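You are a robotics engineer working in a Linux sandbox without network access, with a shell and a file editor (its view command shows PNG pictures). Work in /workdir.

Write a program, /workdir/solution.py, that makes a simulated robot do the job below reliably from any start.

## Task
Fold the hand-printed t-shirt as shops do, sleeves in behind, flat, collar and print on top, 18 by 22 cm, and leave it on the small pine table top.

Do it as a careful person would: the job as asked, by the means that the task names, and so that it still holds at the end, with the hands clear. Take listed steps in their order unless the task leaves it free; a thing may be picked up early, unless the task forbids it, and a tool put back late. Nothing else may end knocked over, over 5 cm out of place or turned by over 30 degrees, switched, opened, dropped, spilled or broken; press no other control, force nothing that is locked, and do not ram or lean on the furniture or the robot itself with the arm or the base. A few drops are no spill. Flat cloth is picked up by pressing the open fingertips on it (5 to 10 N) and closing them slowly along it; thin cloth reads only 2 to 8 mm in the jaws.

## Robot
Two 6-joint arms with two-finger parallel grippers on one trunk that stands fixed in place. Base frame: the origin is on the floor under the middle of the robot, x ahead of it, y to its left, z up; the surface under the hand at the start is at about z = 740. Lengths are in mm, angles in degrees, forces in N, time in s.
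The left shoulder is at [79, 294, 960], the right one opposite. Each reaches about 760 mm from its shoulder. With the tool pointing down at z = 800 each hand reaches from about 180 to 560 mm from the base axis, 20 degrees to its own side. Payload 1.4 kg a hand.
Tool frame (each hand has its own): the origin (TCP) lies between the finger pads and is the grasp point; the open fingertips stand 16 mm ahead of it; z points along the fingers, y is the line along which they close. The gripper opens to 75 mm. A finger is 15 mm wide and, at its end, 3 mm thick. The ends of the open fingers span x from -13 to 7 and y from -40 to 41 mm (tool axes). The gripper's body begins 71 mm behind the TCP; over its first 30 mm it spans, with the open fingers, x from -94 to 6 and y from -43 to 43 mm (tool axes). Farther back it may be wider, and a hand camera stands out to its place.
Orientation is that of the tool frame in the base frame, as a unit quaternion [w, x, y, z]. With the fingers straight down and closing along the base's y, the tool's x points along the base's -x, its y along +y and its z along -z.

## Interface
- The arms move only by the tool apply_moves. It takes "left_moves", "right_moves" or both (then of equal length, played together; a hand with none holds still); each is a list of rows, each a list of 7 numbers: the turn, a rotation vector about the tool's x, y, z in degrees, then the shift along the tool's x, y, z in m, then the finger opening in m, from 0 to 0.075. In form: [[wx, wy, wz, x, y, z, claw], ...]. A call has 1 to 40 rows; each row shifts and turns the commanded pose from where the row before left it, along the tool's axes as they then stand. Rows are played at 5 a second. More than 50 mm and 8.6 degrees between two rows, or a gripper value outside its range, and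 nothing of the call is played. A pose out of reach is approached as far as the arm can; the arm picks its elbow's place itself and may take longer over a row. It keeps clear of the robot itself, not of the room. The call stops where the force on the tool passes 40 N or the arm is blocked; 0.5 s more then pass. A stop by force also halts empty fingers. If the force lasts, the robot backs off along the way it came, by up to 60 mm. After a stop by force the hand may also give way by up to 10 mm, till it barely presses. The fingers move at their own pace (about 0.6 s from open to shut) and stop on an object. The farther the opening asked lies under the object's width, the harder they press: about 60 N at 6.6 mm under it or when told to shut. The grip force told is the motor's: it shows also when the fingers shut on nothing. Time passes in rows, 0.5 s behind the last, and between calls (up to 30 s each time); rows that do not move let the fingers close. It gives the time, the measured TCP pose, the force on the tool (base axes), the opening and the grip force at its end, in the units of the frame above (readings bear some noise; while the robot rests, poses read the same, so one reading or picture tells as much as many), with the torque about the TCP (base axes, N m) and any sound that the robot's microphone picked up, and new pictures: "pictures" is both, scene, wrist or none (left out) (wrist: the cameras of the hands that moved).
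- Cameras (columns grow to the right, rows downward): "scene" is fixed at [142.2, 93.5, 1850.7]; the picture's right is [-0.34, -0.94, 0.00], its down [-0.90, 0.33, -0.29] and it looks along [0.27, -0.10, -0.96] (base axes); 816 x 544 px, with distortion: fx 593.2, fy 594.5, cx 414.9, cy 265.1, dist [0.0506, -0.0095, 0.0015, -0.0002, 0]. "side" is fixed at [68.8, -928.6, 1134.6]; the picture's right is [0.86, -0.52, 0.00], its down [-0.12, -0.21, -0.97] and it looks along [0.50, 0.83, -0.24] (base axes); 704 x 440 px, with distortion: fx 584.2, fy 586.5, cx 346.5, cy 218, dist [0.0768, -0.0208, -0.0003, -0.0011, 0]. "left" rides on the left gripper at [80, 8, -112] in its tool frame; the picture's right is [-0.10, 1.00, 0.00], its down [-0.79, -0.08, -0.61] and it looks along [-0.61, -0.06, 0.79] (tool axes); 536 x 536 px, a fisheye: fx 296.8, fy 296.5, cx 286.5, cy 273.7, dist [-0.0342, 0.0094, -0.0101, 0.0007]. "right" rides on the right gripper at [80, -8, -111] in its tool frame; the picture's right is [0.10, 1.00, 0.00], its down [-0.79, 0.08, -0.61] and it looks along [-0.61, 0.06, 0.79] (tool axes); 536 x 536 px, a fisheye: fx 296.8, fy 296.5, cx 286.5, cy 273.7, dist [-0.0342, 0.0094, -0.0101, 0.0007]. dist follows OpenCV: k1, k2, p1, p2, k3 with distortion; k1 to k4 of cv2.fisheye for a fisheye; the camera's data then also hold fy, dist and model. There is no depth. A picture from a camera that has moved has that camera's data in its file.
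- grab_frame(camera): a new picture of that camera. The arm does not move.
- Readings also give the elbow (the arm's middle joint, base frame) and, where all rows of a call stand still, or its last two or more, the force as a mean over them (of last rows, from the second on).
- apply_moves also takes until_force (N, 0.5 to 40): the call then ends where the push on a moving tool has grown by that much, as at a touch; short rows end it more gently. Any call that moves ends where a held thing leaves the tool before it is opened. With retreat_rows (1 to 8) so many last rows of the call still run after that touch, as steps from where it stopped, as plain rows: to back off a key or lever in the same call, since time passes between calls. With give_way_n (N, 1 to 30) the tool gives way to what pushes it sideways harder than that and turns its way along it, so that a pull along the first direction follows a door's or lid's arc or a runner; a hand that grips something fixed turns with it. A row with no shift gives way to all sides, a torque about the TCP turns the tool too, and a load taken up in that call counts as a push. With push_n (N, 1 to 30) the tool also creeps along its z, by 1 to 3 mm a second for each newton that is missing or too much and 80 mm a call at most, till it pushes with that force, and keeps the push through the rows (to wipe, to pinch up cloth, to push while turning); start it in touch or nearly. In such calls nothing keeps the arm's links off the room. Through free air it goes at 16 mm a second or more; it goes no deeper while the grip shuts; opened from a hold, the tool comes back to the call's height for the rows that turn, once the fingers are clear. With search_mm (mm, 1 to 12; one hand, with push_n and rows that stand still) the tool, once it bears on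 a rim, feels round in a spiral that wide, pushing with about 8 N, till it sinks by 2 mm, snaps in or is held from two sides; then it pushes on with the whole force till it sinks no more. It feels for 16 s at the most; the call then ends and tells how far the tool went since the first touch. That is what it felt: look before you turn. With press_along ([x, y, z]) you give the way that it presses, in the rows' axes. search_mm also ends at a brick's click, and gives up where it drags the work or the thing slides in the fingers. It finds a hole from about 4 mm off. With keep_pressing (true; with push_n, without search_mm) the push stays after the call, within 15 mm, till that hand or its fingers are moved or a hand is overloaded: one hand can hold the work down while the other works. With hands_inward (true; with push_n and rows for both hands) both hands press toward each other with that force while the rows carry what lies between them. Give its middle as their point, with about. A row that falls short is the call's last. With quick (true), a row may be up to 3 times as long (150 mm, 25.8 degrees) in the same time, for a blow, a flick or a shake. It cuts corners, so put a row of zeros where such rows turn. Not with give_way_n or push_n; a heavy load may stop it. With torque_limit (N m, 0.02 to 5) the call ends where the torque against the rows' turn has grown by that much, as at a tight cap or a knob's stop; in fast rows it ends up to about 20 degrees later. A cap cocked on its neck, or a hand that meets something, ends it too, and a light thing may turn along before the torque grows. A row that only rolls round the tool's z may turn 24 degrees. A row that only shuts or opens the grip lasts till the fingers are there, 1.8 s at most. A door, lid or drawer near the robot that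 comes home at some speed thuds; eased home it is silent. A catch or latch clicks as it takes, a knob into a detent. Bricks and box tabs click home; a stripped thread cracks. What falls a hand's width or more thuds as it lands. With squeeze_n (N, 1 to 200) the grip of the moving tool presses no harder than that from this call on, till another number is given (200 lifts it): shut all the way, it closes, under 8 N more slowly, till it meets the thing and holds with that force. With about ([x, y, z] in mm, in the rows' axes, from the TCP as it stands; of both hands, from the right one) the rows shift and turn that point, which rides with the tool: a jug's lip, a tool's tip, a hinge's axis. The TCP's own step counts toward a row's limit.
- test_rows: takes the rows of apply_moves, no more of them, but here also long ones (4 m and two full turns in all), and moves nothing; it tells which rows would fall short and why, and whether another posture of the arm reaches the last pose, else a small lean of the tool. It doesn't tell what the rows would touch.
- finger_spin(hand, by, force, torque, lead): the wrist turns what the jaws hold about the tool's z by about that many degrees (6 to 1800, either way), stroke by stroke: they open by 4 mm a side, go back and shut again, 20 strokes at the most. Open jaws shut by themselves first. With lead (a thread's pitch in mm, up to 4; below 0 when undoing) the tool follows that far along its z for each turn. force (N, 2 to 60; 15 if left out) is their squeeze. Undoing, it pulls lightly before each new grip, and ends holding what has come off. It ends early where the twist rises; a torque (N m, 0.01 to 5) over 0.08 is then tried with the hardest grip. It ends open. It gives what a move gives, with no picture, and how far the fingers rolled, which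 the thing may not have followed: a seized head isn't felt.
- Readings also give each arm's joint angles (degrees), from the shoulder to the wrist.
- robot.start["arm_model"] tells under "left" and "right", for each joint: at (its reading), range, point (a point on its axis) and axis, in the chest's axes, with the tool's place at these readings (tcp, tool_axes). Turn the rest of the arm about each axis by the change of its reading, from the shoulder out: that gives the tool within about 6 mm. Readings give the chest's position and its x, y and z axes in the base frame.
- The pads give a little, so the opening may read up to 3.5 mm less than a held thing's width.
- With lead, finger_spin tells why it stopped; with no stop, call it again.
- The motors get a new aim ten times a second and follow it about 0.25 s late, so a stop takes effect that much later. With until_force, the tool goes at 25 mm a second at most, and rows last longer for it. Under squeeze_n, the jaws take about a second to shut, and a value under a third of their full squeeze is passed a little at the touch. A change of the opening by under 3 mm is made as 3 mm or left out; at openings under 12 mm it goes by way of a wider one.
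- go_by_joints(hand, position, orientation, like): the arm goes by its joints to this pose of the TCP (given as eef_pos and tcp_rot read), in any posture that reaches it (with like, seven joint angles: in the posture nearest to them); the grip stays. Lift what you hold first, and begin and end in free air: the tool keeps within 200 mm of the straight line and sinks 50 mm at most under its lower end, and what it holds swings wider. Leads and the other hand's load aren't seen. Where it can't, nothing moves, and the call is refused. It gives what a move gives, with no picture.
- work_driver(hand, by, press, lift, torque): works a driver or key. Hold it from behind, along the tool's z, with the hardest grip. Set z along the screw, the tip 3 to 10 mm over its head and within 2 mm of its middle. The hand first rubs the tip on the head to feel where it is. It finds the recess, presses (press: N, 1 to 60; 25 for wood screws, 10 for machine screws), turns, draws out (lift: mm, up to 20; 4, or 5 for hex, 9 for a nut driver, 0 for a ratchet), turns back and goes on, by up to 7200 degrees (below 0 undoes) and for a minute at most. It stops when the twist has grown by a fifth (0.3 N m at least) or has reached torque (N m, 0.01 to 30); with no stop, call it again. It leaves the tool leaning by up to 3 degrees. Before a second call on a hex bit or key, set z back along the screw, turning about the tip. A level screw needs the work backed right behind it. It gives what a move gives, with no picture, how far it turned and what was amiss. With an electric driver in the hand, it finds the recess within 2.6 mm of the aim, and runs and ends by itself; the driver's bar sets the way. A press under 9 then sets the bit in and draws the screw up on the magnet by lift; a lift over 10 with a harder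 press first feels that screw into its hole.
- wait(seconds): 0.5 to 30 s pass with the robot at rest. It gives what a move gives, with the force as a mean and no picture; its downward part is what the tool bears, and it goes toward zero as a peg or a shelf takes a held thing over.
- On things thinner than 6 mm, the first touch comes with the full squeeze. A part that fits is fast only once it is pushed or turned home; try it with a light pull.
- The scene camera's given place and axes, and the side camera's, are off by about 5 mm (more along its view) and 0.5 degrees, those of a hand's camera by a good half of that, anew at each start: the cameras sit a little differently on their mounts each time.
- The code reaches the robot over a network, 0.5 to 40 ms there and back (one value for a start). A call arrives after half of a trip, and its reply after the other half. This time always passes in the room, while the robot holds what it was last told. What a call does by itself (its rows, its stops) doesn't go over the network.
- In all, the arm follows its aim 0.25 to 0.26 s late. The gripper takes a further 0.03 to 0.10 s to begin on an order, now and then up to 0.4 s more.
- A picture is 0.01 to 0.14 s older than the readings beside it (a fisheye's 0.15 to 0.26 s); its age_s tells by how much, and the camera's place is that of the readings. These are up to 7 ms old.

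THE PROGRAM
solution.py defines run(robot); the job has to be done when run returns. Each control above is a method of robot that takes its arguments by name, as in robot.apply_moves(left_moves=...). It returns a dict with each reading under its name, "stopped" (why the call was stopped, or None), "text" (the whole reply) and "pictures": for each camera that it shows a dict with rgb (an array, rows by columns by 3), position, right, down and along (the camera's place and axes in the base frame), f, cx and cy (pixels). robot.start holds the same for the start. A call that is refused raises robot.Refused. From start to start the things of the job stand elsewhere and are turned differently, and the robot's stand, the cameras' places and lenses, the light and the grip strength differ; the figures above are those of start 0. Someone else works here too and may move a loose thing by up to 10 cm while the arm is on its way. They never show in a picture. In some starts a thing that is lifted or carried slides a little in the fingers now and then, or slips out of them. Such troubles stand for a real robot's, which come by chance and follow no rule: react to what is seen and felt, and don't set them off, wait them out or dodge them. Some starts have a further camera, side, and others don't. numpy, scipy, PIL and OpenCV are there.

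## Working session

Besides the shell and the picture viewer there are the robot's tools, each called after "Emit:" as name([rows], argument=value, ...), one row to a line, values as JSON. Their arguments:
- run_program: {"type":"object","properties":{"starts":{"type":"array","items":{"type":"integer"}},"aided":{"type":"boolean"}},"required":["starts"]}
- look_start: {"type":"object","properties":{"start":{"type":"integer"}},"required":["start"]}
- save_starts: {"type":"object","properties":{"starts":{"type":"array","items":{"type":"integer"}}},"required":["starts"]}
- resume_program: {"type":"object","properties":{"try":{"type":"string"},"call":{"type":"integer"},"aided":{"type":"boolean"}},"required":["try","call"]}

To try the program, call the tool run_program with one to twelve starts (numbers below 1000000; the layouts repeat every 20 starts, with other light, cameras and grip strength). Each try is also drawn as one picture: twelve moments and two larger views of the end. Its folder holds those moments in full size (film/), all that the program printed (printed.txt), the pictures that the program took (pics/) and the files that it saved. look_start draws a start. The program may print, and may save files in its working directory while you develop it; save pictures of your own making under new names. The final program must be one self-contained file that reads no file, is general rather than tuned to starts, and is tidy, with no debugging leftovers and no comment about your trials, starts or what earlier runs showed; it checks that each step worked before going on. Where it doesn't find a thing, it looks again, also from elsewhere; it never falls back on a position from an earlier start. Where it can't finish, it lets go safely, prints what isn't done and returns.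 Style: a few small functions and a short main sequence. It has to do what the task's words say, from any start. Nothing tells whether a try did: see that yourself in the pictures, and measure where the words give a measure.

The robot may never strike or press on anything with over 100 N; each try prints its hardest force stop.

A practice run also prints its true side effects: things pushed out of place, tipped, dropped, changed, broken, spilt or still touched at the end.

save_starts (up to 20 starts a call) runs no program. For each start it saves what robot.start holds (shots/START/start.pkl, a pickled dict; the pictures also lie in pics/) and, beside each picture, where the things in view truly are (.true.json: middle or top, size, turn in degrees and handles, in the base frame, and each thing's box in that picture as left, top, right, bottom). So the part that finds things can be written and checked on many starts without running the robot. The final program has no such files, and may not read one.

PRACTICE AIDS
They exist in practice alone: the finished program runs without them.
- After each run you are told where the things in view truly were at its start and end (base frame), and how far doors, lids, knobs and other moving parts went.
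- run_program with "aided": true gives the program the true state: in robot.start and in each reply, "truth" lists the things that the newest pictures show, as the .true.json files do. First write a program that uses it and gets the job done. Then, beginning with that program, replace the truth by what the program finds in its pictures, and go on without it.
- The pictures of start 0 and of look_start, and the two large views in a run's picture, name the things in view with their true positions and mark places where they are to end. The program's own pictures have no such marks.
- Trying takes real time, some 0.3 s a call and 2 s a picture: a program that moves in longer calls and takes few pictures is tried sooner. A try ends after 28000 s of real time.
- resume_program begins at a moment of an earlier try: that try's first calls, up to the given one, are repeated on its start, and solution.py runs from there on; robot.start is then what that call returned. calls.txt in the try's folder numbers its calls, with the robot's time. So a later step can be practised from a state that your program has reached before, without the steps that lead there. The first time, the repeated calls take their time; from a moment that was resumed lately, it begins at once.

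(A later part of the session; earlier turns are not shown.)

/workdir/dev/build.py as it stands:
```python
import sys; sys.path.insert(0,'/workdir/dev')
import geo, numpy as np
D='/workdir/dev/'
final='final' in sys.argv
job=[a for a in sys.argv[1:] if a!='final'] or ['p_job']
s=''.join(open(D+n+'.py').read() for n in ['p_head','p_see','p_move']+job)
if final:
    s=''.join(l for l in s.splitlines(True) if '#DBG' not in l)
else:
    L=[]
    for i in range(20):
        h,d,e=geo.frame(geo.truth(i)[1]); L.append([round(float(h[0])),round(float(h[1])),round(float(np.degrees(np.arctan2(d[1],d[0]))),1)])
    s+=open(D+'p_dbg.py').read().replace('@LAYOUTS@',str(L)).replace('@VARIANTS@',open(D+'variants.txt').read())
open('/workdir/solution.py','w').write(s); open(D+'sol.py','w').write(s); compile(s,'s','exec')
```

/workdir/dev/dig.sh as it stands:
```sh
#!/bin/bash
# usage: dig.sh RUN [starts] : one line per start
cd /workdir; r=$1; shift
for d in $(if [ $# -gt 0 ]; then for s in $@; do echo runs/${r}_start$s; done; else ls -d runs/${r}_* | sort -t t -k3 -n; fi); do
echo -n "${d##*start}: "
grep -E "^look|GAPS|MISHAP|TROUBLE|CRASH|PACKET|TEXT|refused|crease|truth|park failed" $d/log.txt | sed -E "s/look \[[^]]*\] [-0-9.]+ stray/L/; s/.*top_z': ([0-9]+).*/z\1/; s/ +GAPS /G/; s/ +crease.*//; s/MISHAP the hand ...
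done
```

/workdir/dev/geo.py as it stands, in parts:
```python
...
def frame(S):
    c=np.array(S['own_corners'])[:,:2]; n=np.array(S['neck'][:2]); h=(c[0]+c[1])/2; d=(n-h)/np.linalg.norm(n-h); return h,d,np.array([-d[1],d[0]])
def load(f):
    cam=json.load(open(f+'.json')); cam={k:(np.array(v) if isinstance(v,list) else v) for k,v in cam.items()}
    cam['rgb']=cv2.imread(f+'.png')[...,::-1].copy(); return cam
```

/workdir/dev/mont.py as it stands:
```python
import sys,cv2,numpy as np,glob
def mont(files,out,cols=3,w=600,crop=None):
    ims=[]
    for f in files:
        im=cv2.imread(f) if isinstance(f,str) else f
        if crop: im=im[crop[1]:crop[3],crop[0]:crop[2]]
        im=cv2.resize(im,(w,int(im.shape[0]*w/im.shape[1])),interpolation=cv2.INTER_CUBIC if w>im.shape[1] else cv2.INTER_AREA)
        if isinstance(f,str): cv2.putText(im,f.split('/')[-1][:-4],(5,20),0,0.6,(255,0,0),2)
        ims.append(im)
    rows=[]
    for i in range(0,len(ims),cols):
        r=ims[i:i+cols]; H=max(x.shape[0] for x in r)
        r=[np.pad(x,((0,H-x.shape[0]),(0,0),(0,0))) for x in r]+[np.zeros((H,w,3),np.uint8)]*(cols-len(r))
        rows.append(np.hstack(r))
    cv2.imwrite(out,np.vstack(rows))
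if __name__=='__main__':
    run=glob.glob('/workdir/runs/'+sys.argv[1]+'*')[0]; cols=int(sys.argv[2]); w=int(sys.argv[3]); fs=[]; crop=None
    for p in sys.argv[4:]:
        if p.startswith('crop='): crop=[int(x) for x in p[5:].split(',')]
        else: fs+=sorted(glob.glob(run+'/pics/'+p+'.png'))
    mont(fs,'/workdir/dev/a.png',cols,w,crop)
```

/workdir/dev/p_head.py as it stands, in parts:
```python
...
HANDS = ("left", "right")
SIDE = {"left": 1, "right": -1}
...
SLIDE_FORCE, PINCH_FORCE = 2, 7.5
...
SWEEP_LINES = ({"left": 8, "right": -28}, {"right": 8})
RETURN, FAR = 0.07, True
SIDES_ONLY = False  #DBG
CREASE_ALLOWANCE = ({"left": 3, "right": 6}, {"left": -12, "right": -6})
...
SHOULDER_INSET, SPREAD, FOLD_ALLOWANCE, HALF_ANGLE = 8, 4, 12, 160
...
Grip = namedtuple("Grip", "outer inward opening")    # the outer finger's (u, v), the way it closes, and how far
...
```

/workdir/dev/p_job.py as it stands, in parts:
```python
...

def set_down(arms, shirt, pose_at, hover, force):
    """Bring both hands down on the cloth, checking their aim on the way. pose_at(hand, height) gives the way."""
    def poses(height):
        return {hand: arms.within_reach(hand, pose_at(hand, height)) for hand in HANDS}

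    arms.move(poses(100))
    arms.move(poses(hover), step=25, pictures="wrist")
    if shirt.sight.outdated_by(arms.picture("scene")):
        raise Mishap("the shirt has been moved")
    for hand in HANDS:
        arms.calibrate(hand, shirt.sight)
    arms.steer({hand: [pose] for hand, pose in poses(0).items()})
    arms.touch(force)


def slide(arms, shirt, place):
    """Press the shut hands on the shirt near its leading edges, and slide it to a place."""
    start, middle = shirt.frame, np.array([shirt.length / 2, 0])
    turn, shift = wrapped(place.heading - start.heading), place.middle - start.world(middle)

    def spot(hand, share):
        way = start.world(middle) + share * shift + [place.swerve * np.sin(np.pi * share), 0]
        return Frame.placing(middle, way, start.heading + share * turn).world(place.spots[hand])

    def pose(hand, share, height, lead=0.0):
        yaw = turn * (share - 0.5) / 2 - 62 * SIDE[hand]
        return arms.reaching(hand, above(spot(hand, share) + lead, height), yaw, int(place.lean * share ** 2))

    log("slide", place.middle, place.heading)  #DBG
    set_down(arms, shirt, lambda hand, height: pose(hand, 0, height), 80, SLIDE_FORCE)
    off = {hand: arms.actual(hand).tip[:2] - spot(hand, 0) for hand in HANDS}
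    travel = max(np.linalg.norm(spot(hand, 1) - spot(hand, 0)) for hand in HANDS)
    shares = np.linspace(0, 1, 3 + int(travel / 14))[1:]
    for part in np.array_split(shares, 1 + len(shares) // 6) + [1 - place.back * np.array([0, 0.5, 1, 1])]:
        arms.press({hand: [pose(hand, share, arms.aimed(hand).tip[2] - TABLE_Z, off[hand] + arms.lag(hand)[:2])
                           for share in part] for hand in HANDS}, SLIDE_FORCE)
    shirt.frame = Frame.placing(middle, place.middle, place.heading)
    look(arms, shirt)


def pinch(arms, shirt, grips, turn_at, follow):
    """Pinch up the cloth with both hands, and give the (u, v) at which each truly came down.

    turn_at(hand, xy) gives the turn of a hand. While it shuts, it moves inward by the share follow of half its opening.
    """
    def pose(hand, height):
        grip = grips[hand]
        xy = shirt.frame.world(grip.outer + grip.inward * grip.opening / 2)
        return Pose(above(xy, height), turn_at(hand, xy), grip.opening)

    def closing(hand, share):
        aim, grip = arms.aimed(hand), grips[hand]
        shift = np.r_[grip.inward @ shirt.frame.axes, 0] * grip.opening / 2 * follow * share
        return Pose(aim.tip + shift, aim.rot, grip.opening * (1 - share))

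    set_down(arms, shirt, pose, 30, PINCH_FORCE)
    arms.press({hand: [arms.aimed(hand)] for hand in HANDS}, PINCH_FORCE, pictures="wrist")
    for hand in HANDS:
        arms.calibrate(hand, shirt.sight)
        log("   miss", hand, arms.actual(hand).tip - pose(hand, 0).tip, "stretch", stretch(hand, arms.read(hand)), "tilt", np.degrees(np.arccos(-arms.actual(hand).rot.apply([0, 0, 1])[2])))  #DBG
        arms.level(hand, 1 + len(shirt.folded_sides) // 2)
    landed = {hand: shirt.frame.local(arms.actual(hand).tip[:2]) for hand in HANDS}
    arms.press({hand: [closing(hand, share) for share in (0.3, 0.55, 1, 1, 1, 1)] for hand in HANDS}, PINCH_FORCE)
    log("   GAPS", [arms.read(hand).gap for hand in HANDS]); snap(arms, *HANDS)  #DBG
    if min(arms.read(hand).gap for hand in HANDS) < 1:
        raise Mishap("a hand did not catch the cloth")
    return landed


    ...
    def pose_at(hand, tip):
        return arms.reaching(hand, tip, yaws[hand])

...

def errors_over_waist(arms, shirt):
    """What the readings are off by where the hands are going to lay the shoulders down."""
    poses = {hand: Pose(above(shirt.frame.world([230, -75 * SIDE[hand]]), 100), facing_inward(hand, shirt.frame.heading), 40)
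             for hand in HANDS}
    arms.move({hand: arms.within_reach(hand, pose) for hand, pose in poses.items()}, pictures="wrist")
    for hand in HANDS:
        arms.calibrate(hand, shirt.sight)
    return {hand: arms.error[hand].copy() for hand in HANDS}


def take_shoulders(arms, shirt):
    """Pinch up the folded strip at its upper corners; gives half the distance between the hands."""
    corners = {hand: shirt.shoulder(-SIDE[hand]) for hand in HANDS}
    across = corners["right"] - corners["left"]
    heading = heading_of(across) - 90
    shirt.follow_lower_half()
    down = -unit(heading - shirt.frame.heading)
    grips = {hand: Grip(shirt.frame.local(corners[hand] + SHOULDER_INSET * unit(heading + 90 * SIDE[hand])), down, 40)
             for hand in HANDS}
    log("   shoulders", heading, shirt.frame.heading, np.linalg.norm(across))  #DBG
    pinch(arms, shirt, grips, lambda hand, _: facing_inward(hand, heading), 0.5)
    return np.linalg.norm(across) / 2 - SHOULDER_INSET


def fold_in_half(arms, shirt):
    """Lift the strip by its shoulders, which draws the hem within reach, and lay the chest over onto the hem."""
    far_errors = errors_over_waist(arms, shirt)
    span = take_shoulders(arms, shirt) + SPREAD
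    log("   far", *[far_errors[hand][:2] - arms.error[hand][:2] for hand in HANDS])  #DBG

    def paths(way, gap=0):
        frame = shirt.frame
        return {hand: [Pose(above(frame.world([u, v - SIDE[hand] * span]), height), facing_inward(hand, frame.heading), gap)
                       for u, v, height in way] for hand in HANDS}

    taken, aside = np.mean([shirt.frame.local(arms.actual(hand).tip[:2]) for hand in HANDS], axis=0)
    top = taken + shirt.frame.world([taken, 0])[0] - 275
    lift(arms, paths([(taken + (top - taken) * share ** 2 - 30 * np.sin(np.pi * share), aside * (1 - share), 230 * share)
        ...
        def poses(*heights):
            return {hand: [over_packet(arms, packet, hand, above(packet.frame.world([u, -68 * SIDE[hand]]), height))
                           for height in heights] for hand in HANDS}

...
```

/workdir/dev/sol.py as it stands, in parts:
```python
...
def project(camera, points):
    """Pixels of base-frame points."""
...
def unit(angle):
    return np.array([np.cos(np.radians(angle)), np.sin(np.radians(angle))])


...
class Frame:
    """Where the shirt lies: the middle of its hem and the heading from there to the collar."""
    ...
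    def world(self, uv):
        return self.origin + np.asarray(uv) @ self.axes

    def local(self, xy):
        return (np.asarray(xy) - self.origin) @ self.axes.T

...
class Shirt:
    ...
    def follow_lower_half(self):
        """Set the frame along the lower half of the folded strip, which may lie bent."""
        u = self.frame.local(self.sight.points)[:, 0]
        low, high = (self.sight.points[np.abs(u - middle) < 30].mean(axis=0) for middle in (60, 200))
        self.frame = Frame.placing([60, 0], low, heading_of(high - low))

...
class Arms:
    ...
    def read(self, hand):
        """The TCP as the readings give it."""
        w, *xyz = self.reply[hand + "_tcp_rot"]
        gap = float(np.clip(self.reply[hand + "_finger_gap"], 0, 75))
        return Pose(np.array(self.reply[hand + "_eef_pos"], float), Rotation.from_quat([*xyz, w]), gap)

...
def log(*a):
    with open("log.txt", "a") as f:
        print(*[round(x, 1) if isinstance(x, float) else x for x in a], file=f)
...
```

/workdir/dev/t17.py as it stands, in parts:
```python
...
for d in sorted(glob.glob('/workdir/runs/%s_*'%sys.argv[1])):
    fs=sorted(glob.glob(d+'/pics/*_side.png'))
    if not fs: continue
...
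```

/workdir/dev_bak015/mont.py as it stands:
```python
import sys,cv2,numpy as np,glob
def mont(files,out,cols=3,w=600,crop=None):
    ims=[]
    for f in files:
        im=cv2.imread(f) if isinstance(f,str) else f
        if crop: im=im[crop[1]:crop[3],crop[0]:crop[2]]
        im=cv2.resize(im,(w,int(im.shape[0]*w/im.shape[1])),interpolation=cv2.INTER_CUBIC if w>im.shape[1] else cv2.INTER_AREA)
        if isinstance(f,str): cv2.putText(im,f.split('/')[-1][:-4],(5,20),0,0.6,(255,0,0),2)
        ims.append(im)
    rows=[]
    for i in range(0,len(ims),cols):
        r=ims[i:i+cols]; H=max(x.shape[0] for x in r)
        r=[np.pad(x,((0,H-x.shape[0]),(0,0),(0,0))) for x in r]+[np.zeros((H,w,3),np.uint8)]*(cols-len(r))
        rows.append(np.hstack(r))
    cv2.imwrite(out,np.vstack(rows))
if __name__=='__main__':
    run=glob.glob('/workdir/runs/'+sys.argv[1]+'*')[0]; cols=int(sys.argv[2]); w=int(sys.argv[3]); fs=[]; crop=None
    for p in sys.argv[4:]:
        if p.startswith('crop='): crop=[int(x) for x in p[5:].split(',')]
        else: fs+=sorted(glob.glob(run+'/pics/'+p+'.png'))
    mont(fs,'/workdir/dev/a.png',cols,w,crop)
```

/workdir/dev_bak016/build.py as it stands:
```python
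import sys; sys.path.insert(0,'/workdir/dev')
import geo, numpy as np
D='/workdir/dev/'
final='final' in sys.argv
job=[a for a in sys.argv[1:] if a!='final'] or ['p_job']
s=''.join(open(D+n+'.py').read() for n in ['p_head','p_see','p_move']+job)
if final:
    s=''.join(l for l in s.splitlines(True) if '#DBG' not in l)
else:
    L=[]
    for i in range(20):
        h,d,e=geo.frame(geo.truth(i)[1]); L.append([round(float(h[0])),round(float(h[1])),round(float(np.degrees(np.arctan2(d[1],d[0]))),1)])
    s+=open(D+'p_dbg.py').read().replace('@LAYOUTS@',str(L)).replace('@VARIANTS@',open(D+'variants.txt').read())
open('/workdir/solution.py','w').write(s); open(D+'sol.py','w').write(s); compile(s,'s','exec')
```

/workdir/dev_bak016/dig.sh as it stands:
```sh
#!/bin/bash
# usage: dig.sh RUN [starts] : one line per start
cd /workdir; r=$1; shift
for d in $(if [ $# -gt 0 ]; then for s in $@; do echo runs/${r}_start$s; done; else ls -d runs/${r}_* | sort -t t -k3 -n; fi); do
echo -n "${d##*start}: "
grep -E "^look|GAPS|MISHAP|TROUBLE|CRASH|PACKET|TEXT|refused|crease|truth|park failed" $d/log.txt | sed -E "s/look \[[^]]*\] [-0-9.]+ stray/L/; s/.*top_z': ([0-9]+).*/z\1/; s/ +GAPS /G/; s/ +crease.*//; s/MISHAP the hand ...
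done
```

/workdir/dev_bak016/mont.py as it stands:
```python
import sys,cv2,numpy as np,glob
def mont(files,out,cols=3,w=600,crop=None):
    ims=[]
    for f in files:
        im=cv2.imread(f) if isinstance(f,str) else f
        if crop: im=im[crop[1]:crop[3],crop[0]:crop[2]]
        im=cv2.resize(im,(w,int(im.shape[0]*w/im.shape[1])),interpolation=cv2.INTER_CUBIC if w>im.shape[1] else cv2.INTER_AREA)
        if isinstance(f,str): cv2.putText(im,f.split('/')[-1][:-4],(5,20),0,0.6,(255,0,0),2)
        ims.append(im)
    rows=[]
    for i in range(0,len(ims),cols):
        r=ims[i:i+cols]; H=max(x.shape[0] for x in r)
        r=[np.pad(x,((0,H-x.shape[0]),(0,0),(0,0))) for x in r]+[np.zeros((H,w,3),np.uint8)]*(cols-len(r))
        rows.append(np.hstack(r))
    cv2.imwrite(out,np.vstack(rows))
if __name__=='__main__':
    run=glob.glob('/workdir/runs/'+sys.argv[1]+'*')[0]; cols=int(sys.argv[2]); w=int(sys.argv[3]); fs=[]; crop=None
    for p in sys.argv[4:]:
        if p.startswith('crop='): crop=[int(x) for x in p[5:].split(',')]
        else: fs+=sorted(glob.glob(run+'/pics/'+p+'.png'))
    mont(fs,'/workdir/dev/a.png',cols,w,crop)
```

View /workdir/dev/a.png

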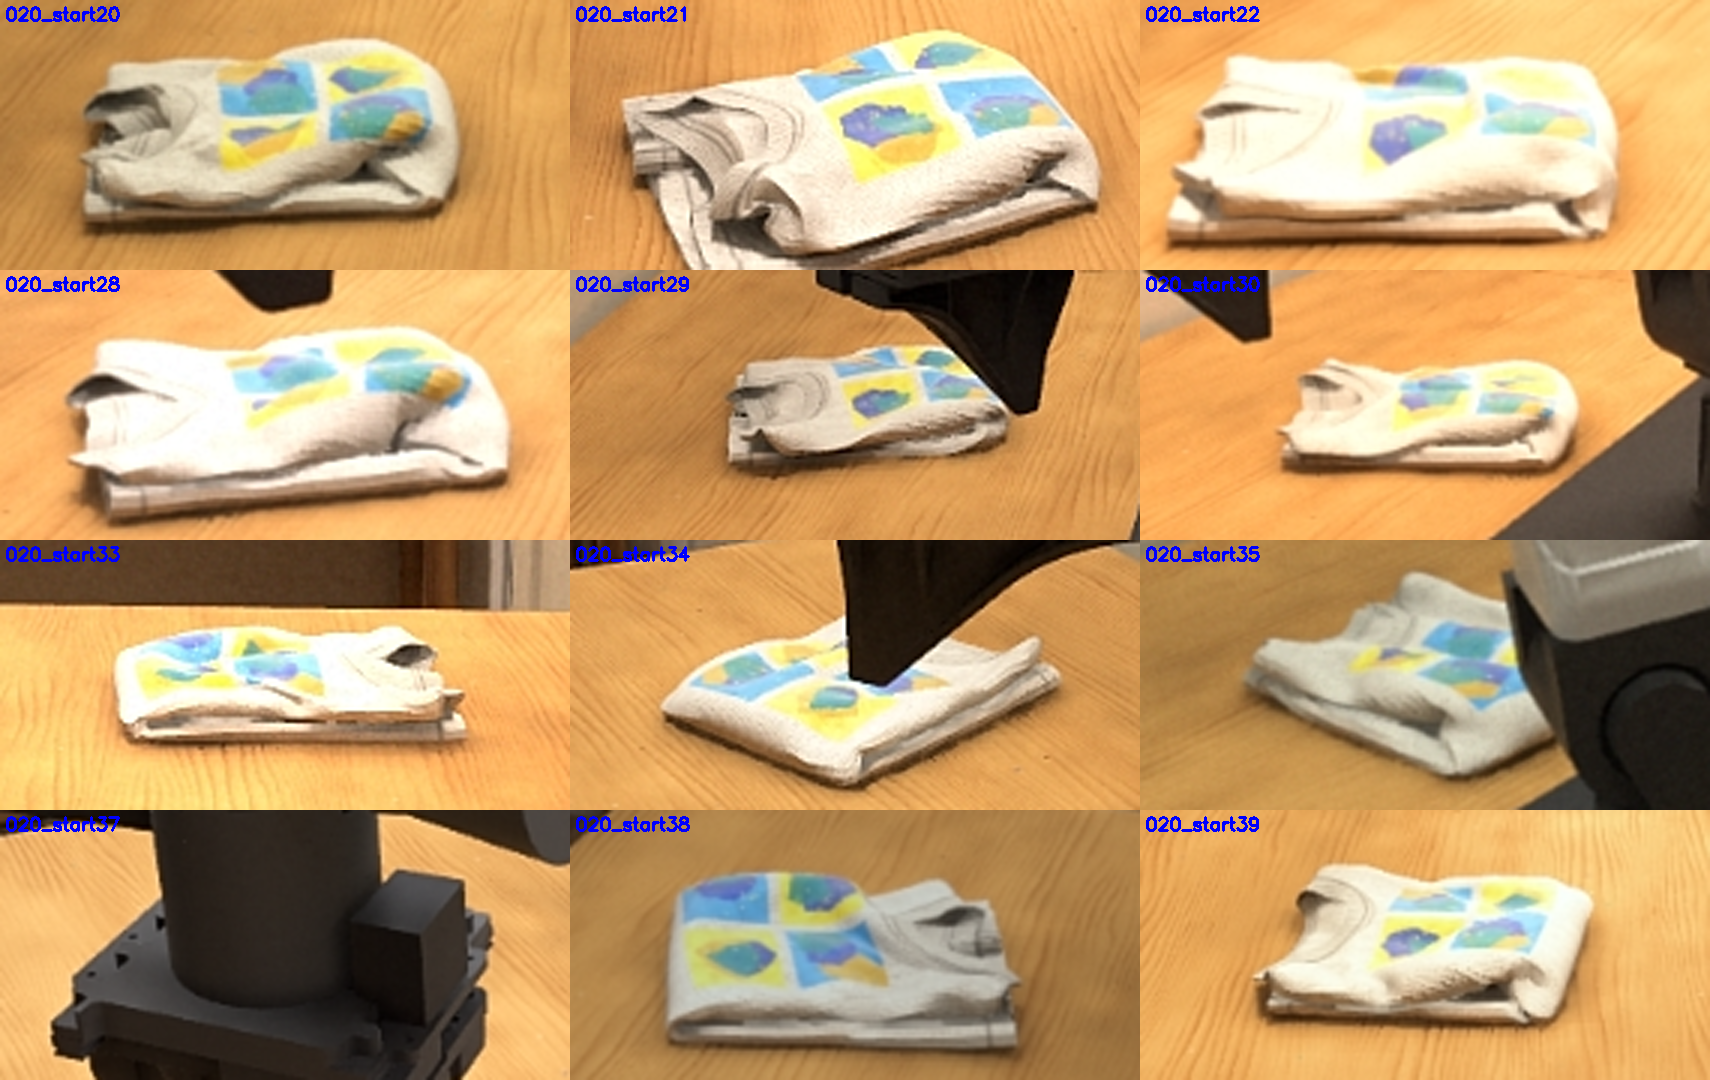

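```bash
cd /workdir; cat > dev/t18.py <<'E'
# side views during the last fold
import sys,glob,re,json; sys.path.insert(0,'/workdir/dev')
from mont import mont
import cv2, numpy as np
import sol; from sol import *
sol.log=lambda *a:None
def cam(f):
    c=json.load(open(f[:-4]+'.json')); c={k:(np.array(v) if isinstance(v,list) else v) for k,v in c.items()}; c['rgb']=cv2.imread(f)[...,::-1].copy(); return c
ims=[]
for s in sys.argv[2].split(','):
    d='/workdir/runs/%s_start%s'%(sys.argv[1],s)
    fs=sorted(glob.glob(d+'/pics/*_side.png'))
    for i in (0,1,2,3):
        c=cam(fs[i]); p=project(c,np.r_[420,10,820.]).astype(int)
        im=c['rgb'][max(p[1]-110,0):p[1]+90,max(p[0]-140,0):p[0]+140,::-1]
        im=cv2.resize(im,None,fx=2,fy=2,interpolation=cv2.INTER_CUBIC)
        g=cv2.GaussianBlur(im,(0,0),8); im=cv2.addWeighted(im,1.6,g,-0.7,0)
        cv2.putText(im,s,(5,20),0,0.6,(255,0,0),2); ims.append(im)
mont(ims,'/workdir/dev/a.png',4,480)
E
python3 dev/t18.py 020 20,28,22,38
```

```text
(no output)
```

View /workdir/dev/a.png

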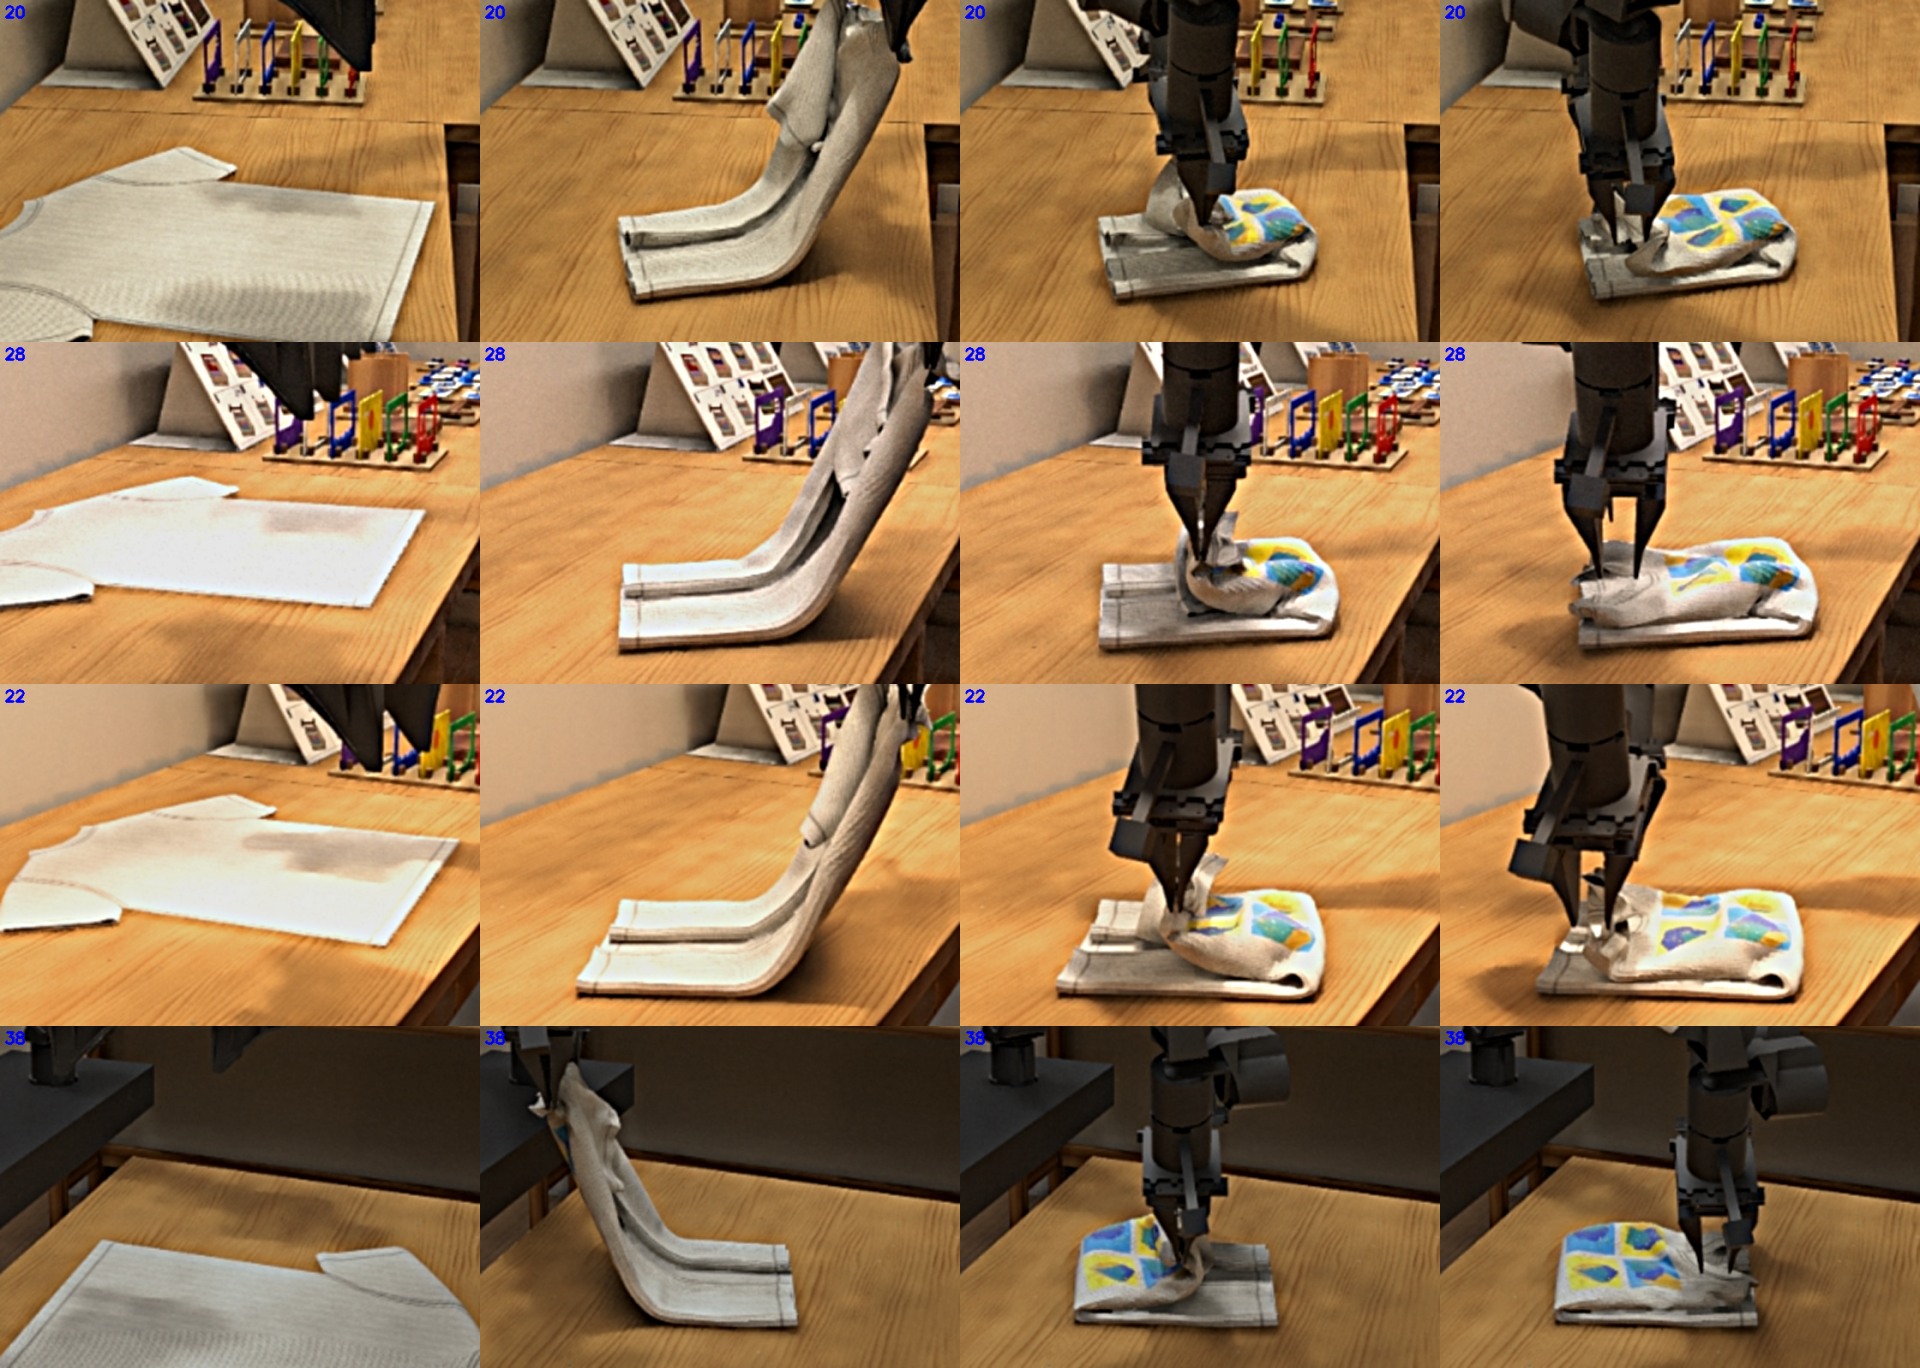

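```bash
cd /workdir; python3 dev/t14.py 020_20 020_28 020_38 020_33 020_29 020_39; grep -h -E "shoulders|hem |hemfit" runs/020_start{20,28,38,33,29,39}/log.txt
```

```text
   shoulders -164.3 -159.8 158.2
   hemfit [179.3   0.3   0. ] [169.3  -3.6   0.1] 194
   hem [511.4  33.5] -159.0
   shoulders -162.9 -155.6 155.8
   hemfit [212.   -0.3   0. ] [208.8   3.6   2.4] 304
   hem [512.5  20. ] -156.4
   shoulders -167.3 -162.9 149.8
   hemfit [170.2  -0.5   0. ] [166.8  -5.3  -1.4] 202
   hem [507.6  35.8] -161.7
   shoulders -168.2 -169.8 166.2
   hemfit [166.7  -0.9   0. ] [164.9  -5.2  -0.8] 275
   hem [526.9  46. ] -168.7
   shoulders -171.6 -162.0 163.6
   hemfit [176.7   1.5   0. ] [170.8   2.9  -0.2] 256
   hem [516.7  29.8] -162.7
   shoulders -173.6 -161.8 157.2
   hemfit [175.4   1.1   0. ] [168.6 -11.7  -0.2] 295
   hem [512.   43.6] -159.1
```

View /workdir/dev/a.png

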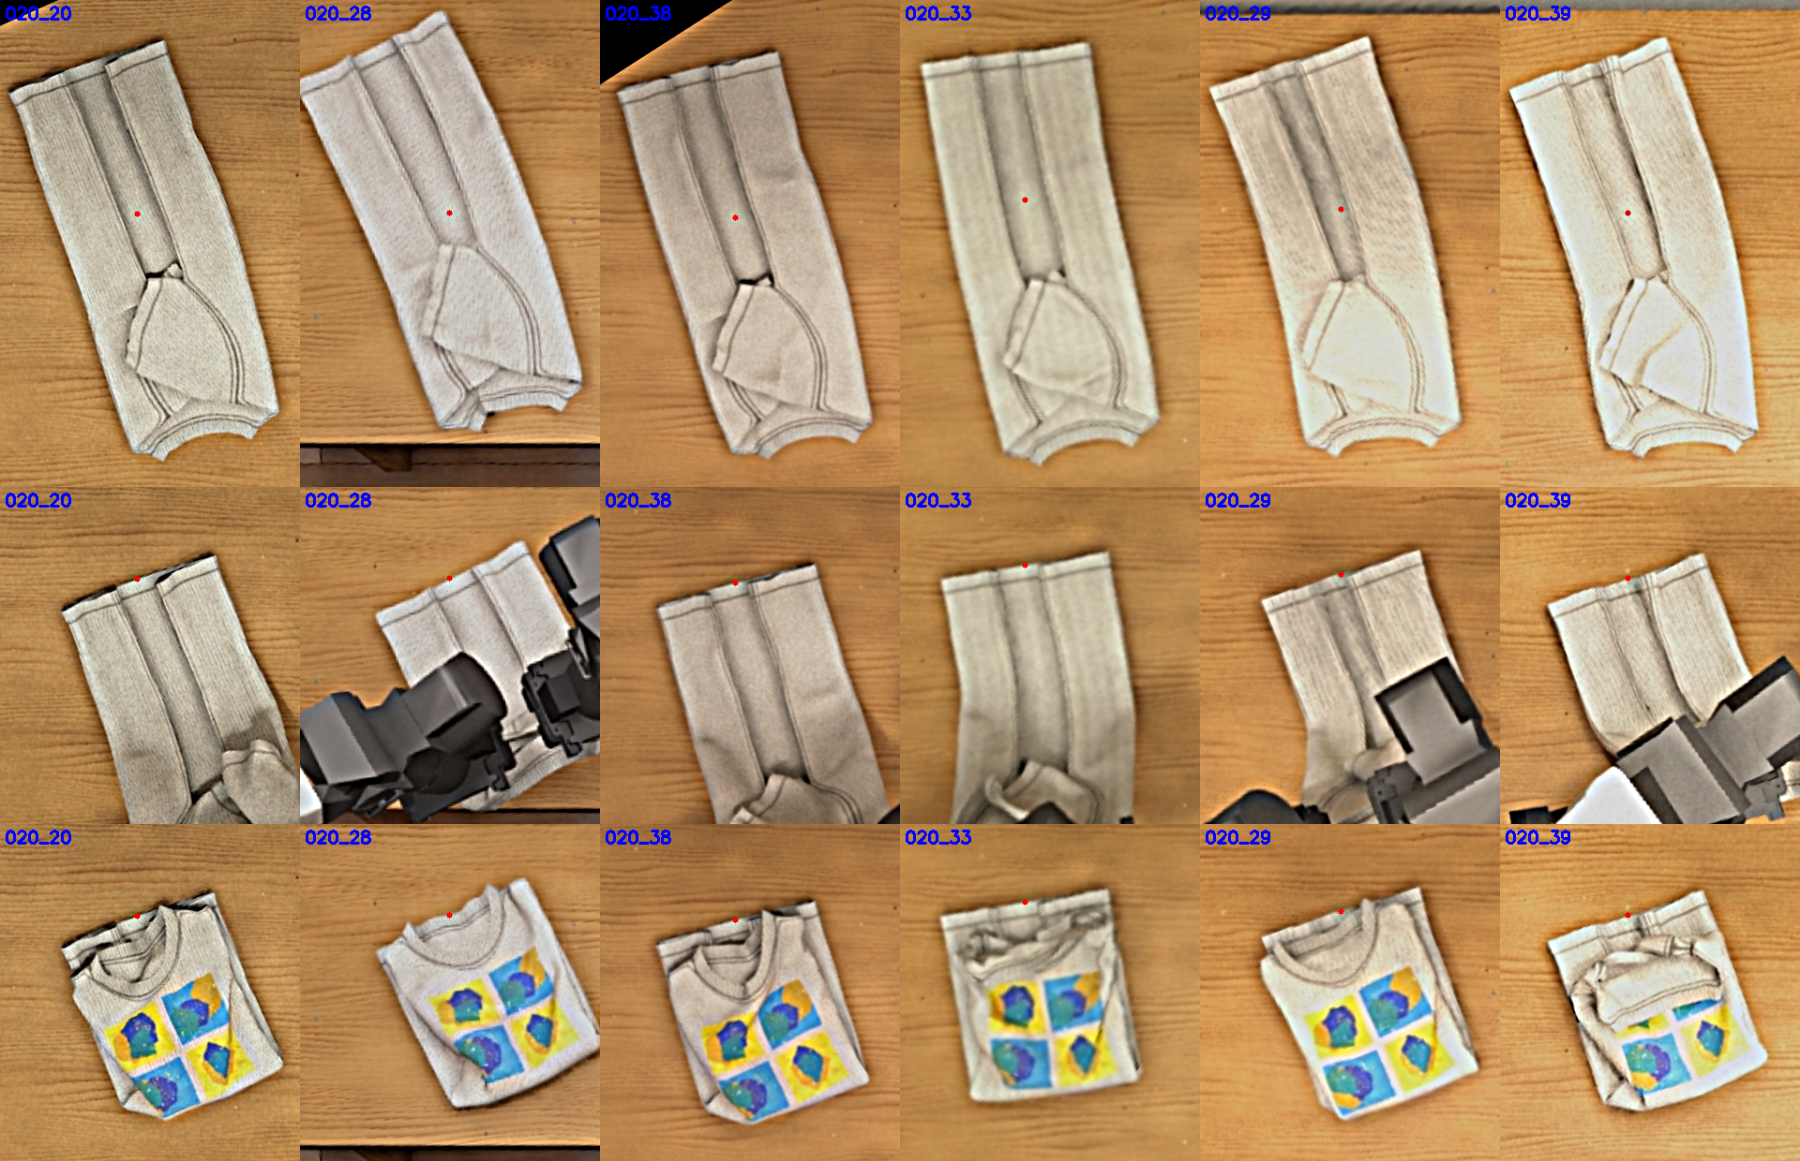

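```bash
cd /workdir; ls runs/017_start20 dev_bak016; sed -n '/^def facing_inward\|^def fold_in_half/,/^def let_go/p' dev_bak016/p_job.py | grep -v DBG; bash dev/dig.sh 017 | sed -E 's/^([0-9]+):.*G\[[^]]*\] PACKET/\1 PACKET/'; bash dev/dig.sh 018 | sed -E 's/^([0-9]+):.*G\[[^]]*\] PACKET/\1 PACKET/'; python3 dev/t8.py 017
```

```text
dev_bak016:
a.png
b.png
build.py
dig.sh
e1.py
e2.py
e3.py
e4.py
ends.py
fin.sh
geo.py
kin.py
lg.sh
lib0.py
m0.png
m1.png
mont.py
p_dbg.py
p_head.py
p_job.py
p_move.py
p_see.py
p_slide.py
seq.py
sol.py
t1.py
t10.py
t11.py
t12.py
t2.py
t3.py
t4.py
t5.py
t6.py
t7.py
t8.py
t9.py
variants.txt
views.py
wfit.py
wfit2.py
x1.py
x2.py
x2r.py
x3.py
x3r.py

runs/017_start20:
calls.txt
film
film.png
log.txt
pics
printed.txt
solution.py
view_0_0.png
view_1_0.png
view_1_1.png
view_2_1.png
view_turned.png
def fold_in_half(arms, shirt):
    """Lift the strip by its shoulders, which draws the hem within reach, and lay the chest over onto the hem."""
    frame, shoulder = shirt.frame, shirt.length - 30
    across = {hand: -SIDE[hand] * (shirt.edge(shoulder - 20, -SIDE[hand]) - SHOULDER_INSET) for hand in HANDS}
    inward = {hand: frame.heading + 90 * SIDE[hand] for hand in HANDS}
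    rots = {hand: tool(inward[hand], 20, inward[hand]) for hand in HANDS}
    pinch(arms, shirt, {hand: Grip(np.array([shoulder, across[hand]]), np.array([-1, 0]), 40) for hand in HANDS}, rots, 0.5)

    def paths(way, gap=0):
        return {hand: [Pose(above(frame.world([u, across[hand] - SIDE[hand] * SPREAD + aside]), height), rots[hand], gap)
                       for u, aside, height in way] for hand in HANDS}

    taken = np.mean([frame.local(arms.actual(hand).tip[:2])[0] for hand in HANDS])
    top = taken + frame.world([taken, 0])[0] - 275
    lift(arms, paths([(taken + (top - taken) * share ** 2 - 30 * np.sin(np.pi * share), 0, 230 * share)
                      for share in [*np.linspace(0, 1, 9)[1:], 1, 1]]), step=25)
    hem, aside = shirt.dragged_hem(arms.picture("scene"))
    aside -= np.mean(list(across.values()))
    crease, radius = hem + LENGTH + FOLD_ALLOWANCE, shoulder - 40 - LENGTH
    way = [(crease + (radius - (angle - 90) / 6) * unit(angle)[0], aside, 15 + (radius - 7) * unit(angle)[1])
           for angle in np.linspace(90, HALF_ANGLE, 8)]
    lay(arms, paths(way), step=25)
    # Going on with the fingers just open tips the collar over, which would else stay curled back.
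    arms.follow(paths([way[-1]] * 3, RELEASE_GAP))
    arms.follow(paths([np.array(way[-1]) + share * np.array(FOLLOW_THROUGH) for share in (0.3, 0.6, 1, 1)], RELEASE_GAP))


def finish(arms, shirt):
    """Stroke the collar flat if it lies curled over the print, and check the folded shirt."""
    def measure():
        packet = see(arms, lambda sight: Packet(sight, shirt.frame.heading), shirt.table)
        return packet

    packet = measure()
    for height in TOP_SWEEPS:
        if packet.print_reach > PRINT_REACH or not packet.print_reach:
             break
        strokes = {hand: [packet.frame.world([u, -60 * SIDE[hand]]) for u in (packet.length - 50, 15)] for hand in HANDS}
        sweep(arms, strokes, dict.fromkeys(HANDS, height), {hand: -62 * SIDE[hand] for hand in HANDS}, 32)
        packet = measure()
    print(f"The folded shirt measures {packet.width:.0f} by {packet.length:.0f} mm.")
    if packet.print_reach < PRINT_REACH:
        raise Trouble("the collar and the print do not lie flat on top")
    if abs(packet.width - WIDTH) > 20 or abs(packet.length - LENGTH) > 20:
        raise Trouble("the folded shirt is not of the size asked for")


def let_go(arms):
20 PACKET 181 224 125.9 z782 PACKET 182 221 129.0 z779 

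21 PACKET 182 221 114.7 z817 PACKET 182 220 131.4 z773 

22 PACKET 199 231 119.5 z782 PACKET 197 229 121.6 z779 

23 PACKET 178 214 126.5 z789 PACKET 174 217 129.0 z777 

24 PACKET 188 222 137.2 z786 PACKET 184 223 138.7 z778 

25 PACKET 185 221 130.3 z784 PACKET 180 219 130.2 z780 

27 PACKET 182 210 112.9 z810 PACKET 178 228 143.2 z775 

28 PACKET 190 222 132.2 z792 PACKET 189 222 132.5 z781 

29 PACKET 181 218 131.6 z784 PACKET 190 219 136.3 z779 

30 PACKET 179 224 133.4 z782 PACKET 183 218 137.5 z779 

31 PACKET 187 216 127.1 z785 PACKET 182 216 127.9 z781 

36 PACKET 182 225 136.1 z781 PACKET 187 222 138.9 z777 

20 PACKET 189 221 124.1 z791 PACKET 189 221 125.6 z792 PACKET 190 220 125.8 z788 

22 PACKET 194 224 116.1 z795 PACKET 193 217 116.3 z790 PACKET 215 194 146.4 z787 PACKET 218 194 140.7 z786 TROUBLE the folded shirt is not of the size asked for z786 

26 PACKET 188 210 107.9 z811 PACKET 187 223 138.3 z784 PACKET 186 225 140.2 z782 

28 PACKET 194 214 119.5 z800 PACKET 196 211 127.4 z792 PACKET 192 216 133.4 z789 

32 PACKET 186 213 136.8 z805 PACKET 188 219 138.7 z787 PACKET 190 223 140.7 z781 

33 PACKET 192 222 131.3 z786 PACKET 192 222 130.9 z785 PACKET 190 220 130.7 z784 

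34 PACKET 181 220 131.6 z794 PACKET 181 224 138.2 z785 PACKET 179 222 137.8 z782 

35 PACKET 188 218 125.6 z781 PACKET 188 218 126.6 z780 PACKET 183 217 127.4 z778 

37 PACKET 184 220 129.8 z797 PACKET 184 218 130.9 z792 PACKET 179 220 134.1 z788 

38 PACKET 179 222 117.7 z792 PACKET 179 221 118.7 z788 PACKET 179 220 119.9 z787 

39 PACKET 192 214 115.3 z814 PACKET 188 225 135.1 z777 PACKET 192 222 135.0 z775 

42 PACKET 187 222 131.9 z781 PACKET 189 222 133.7 z775 PACKET 188 222 133.3 z775 

017_start20 183 x 221 p129; 017_start21 183 x 220 p131; 017_start22 198 x 230 p122; 017_start23 175 x 218 p129; 017_start24 185 x 223 p139; 017_start25 181 x 220 p130; 017_start27 178 x 228 p143; 017_start28 190 x 223 p133; 017_start29 190 x 219 p136; 017_start30 183 x 219 p138; 017_start31 183 x 216 p128; 017_start36 187 x 223 p139; 
```

View /workdir/dev/a.png

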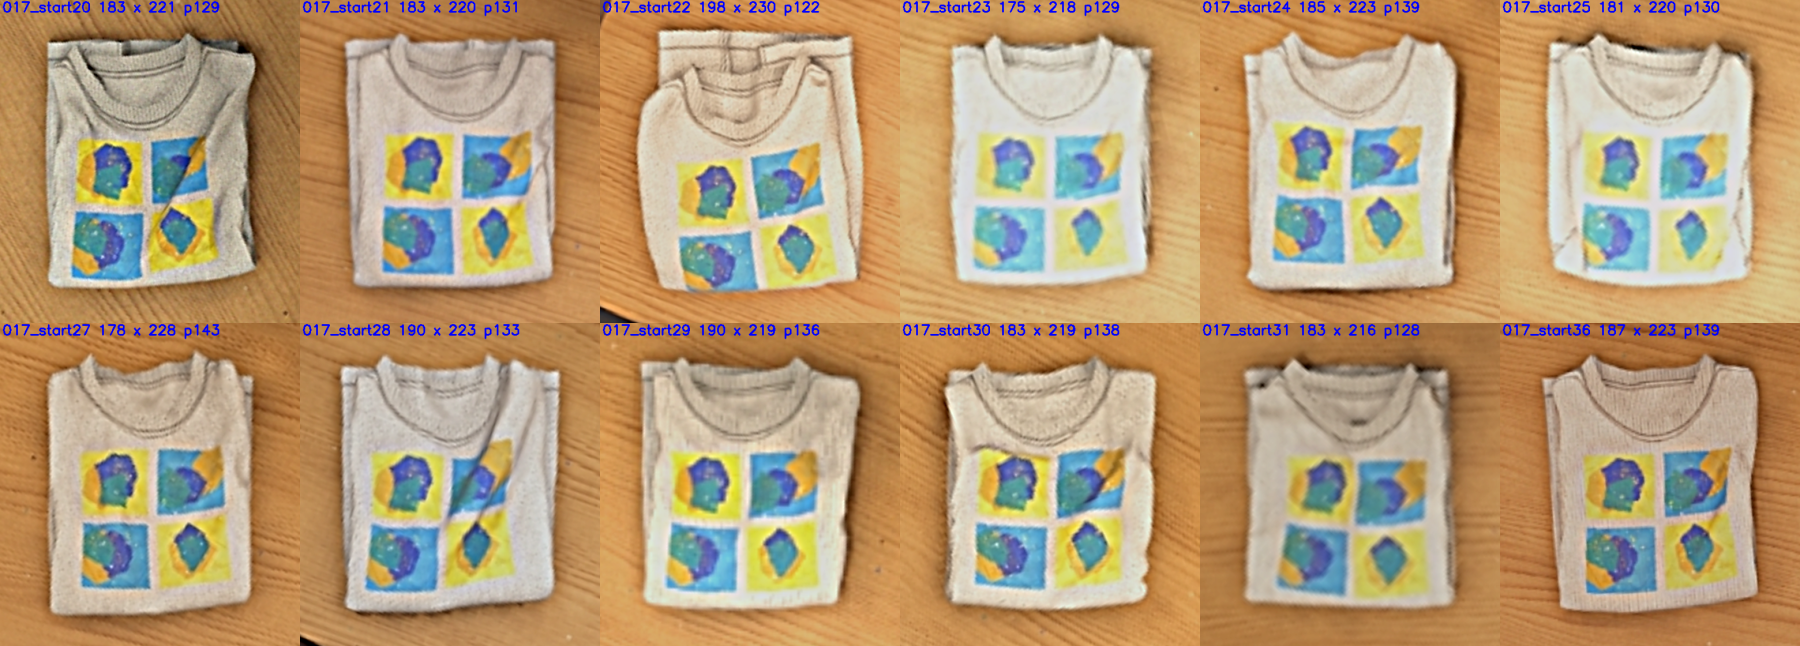

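```bash
cd /workdir; cp -r dev dev_bak020; python3 - <<'E'
p='dev/p_job.py'; s=open(p).read()
a=s.index('def errors_over_waist'); b=s.index('def take_shoulders')
s=s[:a]+s[b:]
s=s.replace('''    far_errors = errors_over_waist(arms, shirt)
''','').replace('''    log("   far", *[far_errors[hand][:2] - arms.error[hand][:2] for hand in HANDS])  #DBG
''','').replace('''    for hand in HANDS:
        if not FAR: continue  #DBG
        arms.error[hand][:2] = far_errors[hand][:2]
''','')
s=s.replace('''    shirt.follow_lower_half()
''','''    if LOWER: shirt.follow_lower_half()  #DBG
''')
s=s.replace('''    grips = {hand: Grip(shirt.frame.local(corners[hand] + SHOULDER_INSET * unit(heading + 90 * SIDE[hand])), down, 40)
             for hand in HANDS}''','''    outer = {hand: Frame(corners[hand], heading).world([SHOULDER_RISE[hand], SHOULDER_INSET * SIDE[hand]]) for hand in HANDS}
    grips = {hand: Grip(shirt.frame.local(outer[hand]), down, 40) for hand in HANDS}''')
s=s.replace('''def set_down(arms, shirt, pose_at, hover, force):
    """Bring both hands down on the cloth, checking their aim on the way. pose_at(hand, height) gives the way."""''','''def set_down(arms, shirt, pose_at, hover, low, force):
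    """Bring both hands down on the cloth: they check their aim at the height hover, and feel their way from low on.

    pose_at(hand, height) gives the way.
    """''')
s=s.replace("for hand, pose in poses(0).items()})","for hand, pose in poses(low).items()})")
s=s.replace("pose(hand, 0, height), 80, SLIDE_FORCE)","pose(hand, 0, height), 80, 14, SLIDE_FORCE)")
s=s.replace("set_down(arms, shirt, pose, 30, PINCH_FORCE)","set_down(arms, shirt, pose, 30, 0, PINCH_FORCE)")
open(p,'w').write(s)
p='dev/p_head.py'; s=open(p).read()
s=s.replace('RETURN, FAR = 0.07, True\n','RETURN = 0.07\nLOWER = False  #DBG\nSHOULDER_RISE = {"left": 10, "right": -7}\n')
open(p,'w').write(s)
A=dict(RETURN=0,LOWER=0);B=dict(RETURN=.07,LOWER=1);C=dict(RETURN=.07,LOWER=0)
open('dev/variants.txt','w').write(str({18:A,8:A,10:A,13:A, 0:B,17:B,1:B,9:B, 2:C,15:C,14:C,19:C}))
E
python3 dev/build.py; sed -n '/^def take_shoulders/,/^def over_packet/p' dev/p_job.py
```

```text
def take_shoulders(arms, shirt):
    """Pinch up the folded strip at its upper corners; gives half the distance between the hands."""
    corners = {hand: shirt.shoulder(-SIDE[hand]) for hand in HANDS}
    across = corners["right"] - corners["left"]
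    heading = heading_of(across) - 90
    if LOWER: shirt.follow_lower_half()  #DBG
    down = -unit(heading - shirt.frame.heading)
    outer = {hand: Frame(corners[hand], heading).world([SHOULDER_RISE[hand], SHOULDER_INSET * SIDE[hand]]) for hand in HANDS}
    grips = {hand: Grip(shirt.frame.local(outer[hand]), down, 40) for hand in HANDS}
    log("   shoulders", heading, shirt.frame.heading, np.linalg.norm(across))  #DBG
    pinch(arms, shirt, grips, lambda hand, _: facing_inward(hand, heading), 0.5)
    return np.linalg.norm(across) / 2 - SHOULDER_INSET


def fold_in_half(arms, shirt):
    """Lift the strip by its shoulders, which draws the hem within reach, and lay the chest over onto the hem."""
    span = take_shoulders(arms, shirt) + SPREAD

    def paths(way, gap=0):
        frame = shirt.frame
        return {hand: [Pose(above(frame.world([u, v - SIDE[hand] * span]), height), facing_inward(hand, frame.heading), gap)
                       for u, v, height in way] for hand in HANDS}

    taken, aside = np.mean([shirt.frame.local(arms.actual(hand).tip[:2]) for hand in HANDS], axis=0)
    top = taken + shirt.frame.world([taken, 0])[0] - 275
    lift(arms, paths([(taken + (top - taken) * share ** 2 - 30 * np.sin(np.pi * share), aside * (1 - share), 230 * share)
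                      for share in [*np.linspace(0, 1, 9)[1:], 1, 1]]), step=25)
    snap(arms, "side")  #DBG
    hem = shirt.dragged_hem(arms.picture("scene"), top - taken + 0.6 * 230)
    shirt.frame = Frame(hem, heading_of(shirt.frame.world([top, 0]) - hem))
    log("   hem", hem, shirt.frame.heading)  #DBG
    crease, radius = LENGTH + FOLD_ALLOWANCE, shirt.length - 70 - LENGTH
    way = [(crease + (radius - (angle - 90) / 6) * unit(angle)[0], 0, 15 + (radius - 7) * unit(angle)[1])
           for angle in np.linspace(90, HALF_ANGLE, 8)]
    lay(arms, paths(way), step=25)
    snap(arms, "side")  #DBG
    # Going on with the fingers just open tips the collar over, which would else stay curled back.
    arms.follow(paths([way[-1]] * 3, RELEASE_GAP))
    arms.follow(paths([np.array(way[-1]) + share * np.array(FOLLOW_THROUGH) for share in (0.3, 0.6, 1, 1)], RELEASE_GAP))
    snap(arms, "side")  #DBG


def over_packet(arms, packet, hand, tip):
```

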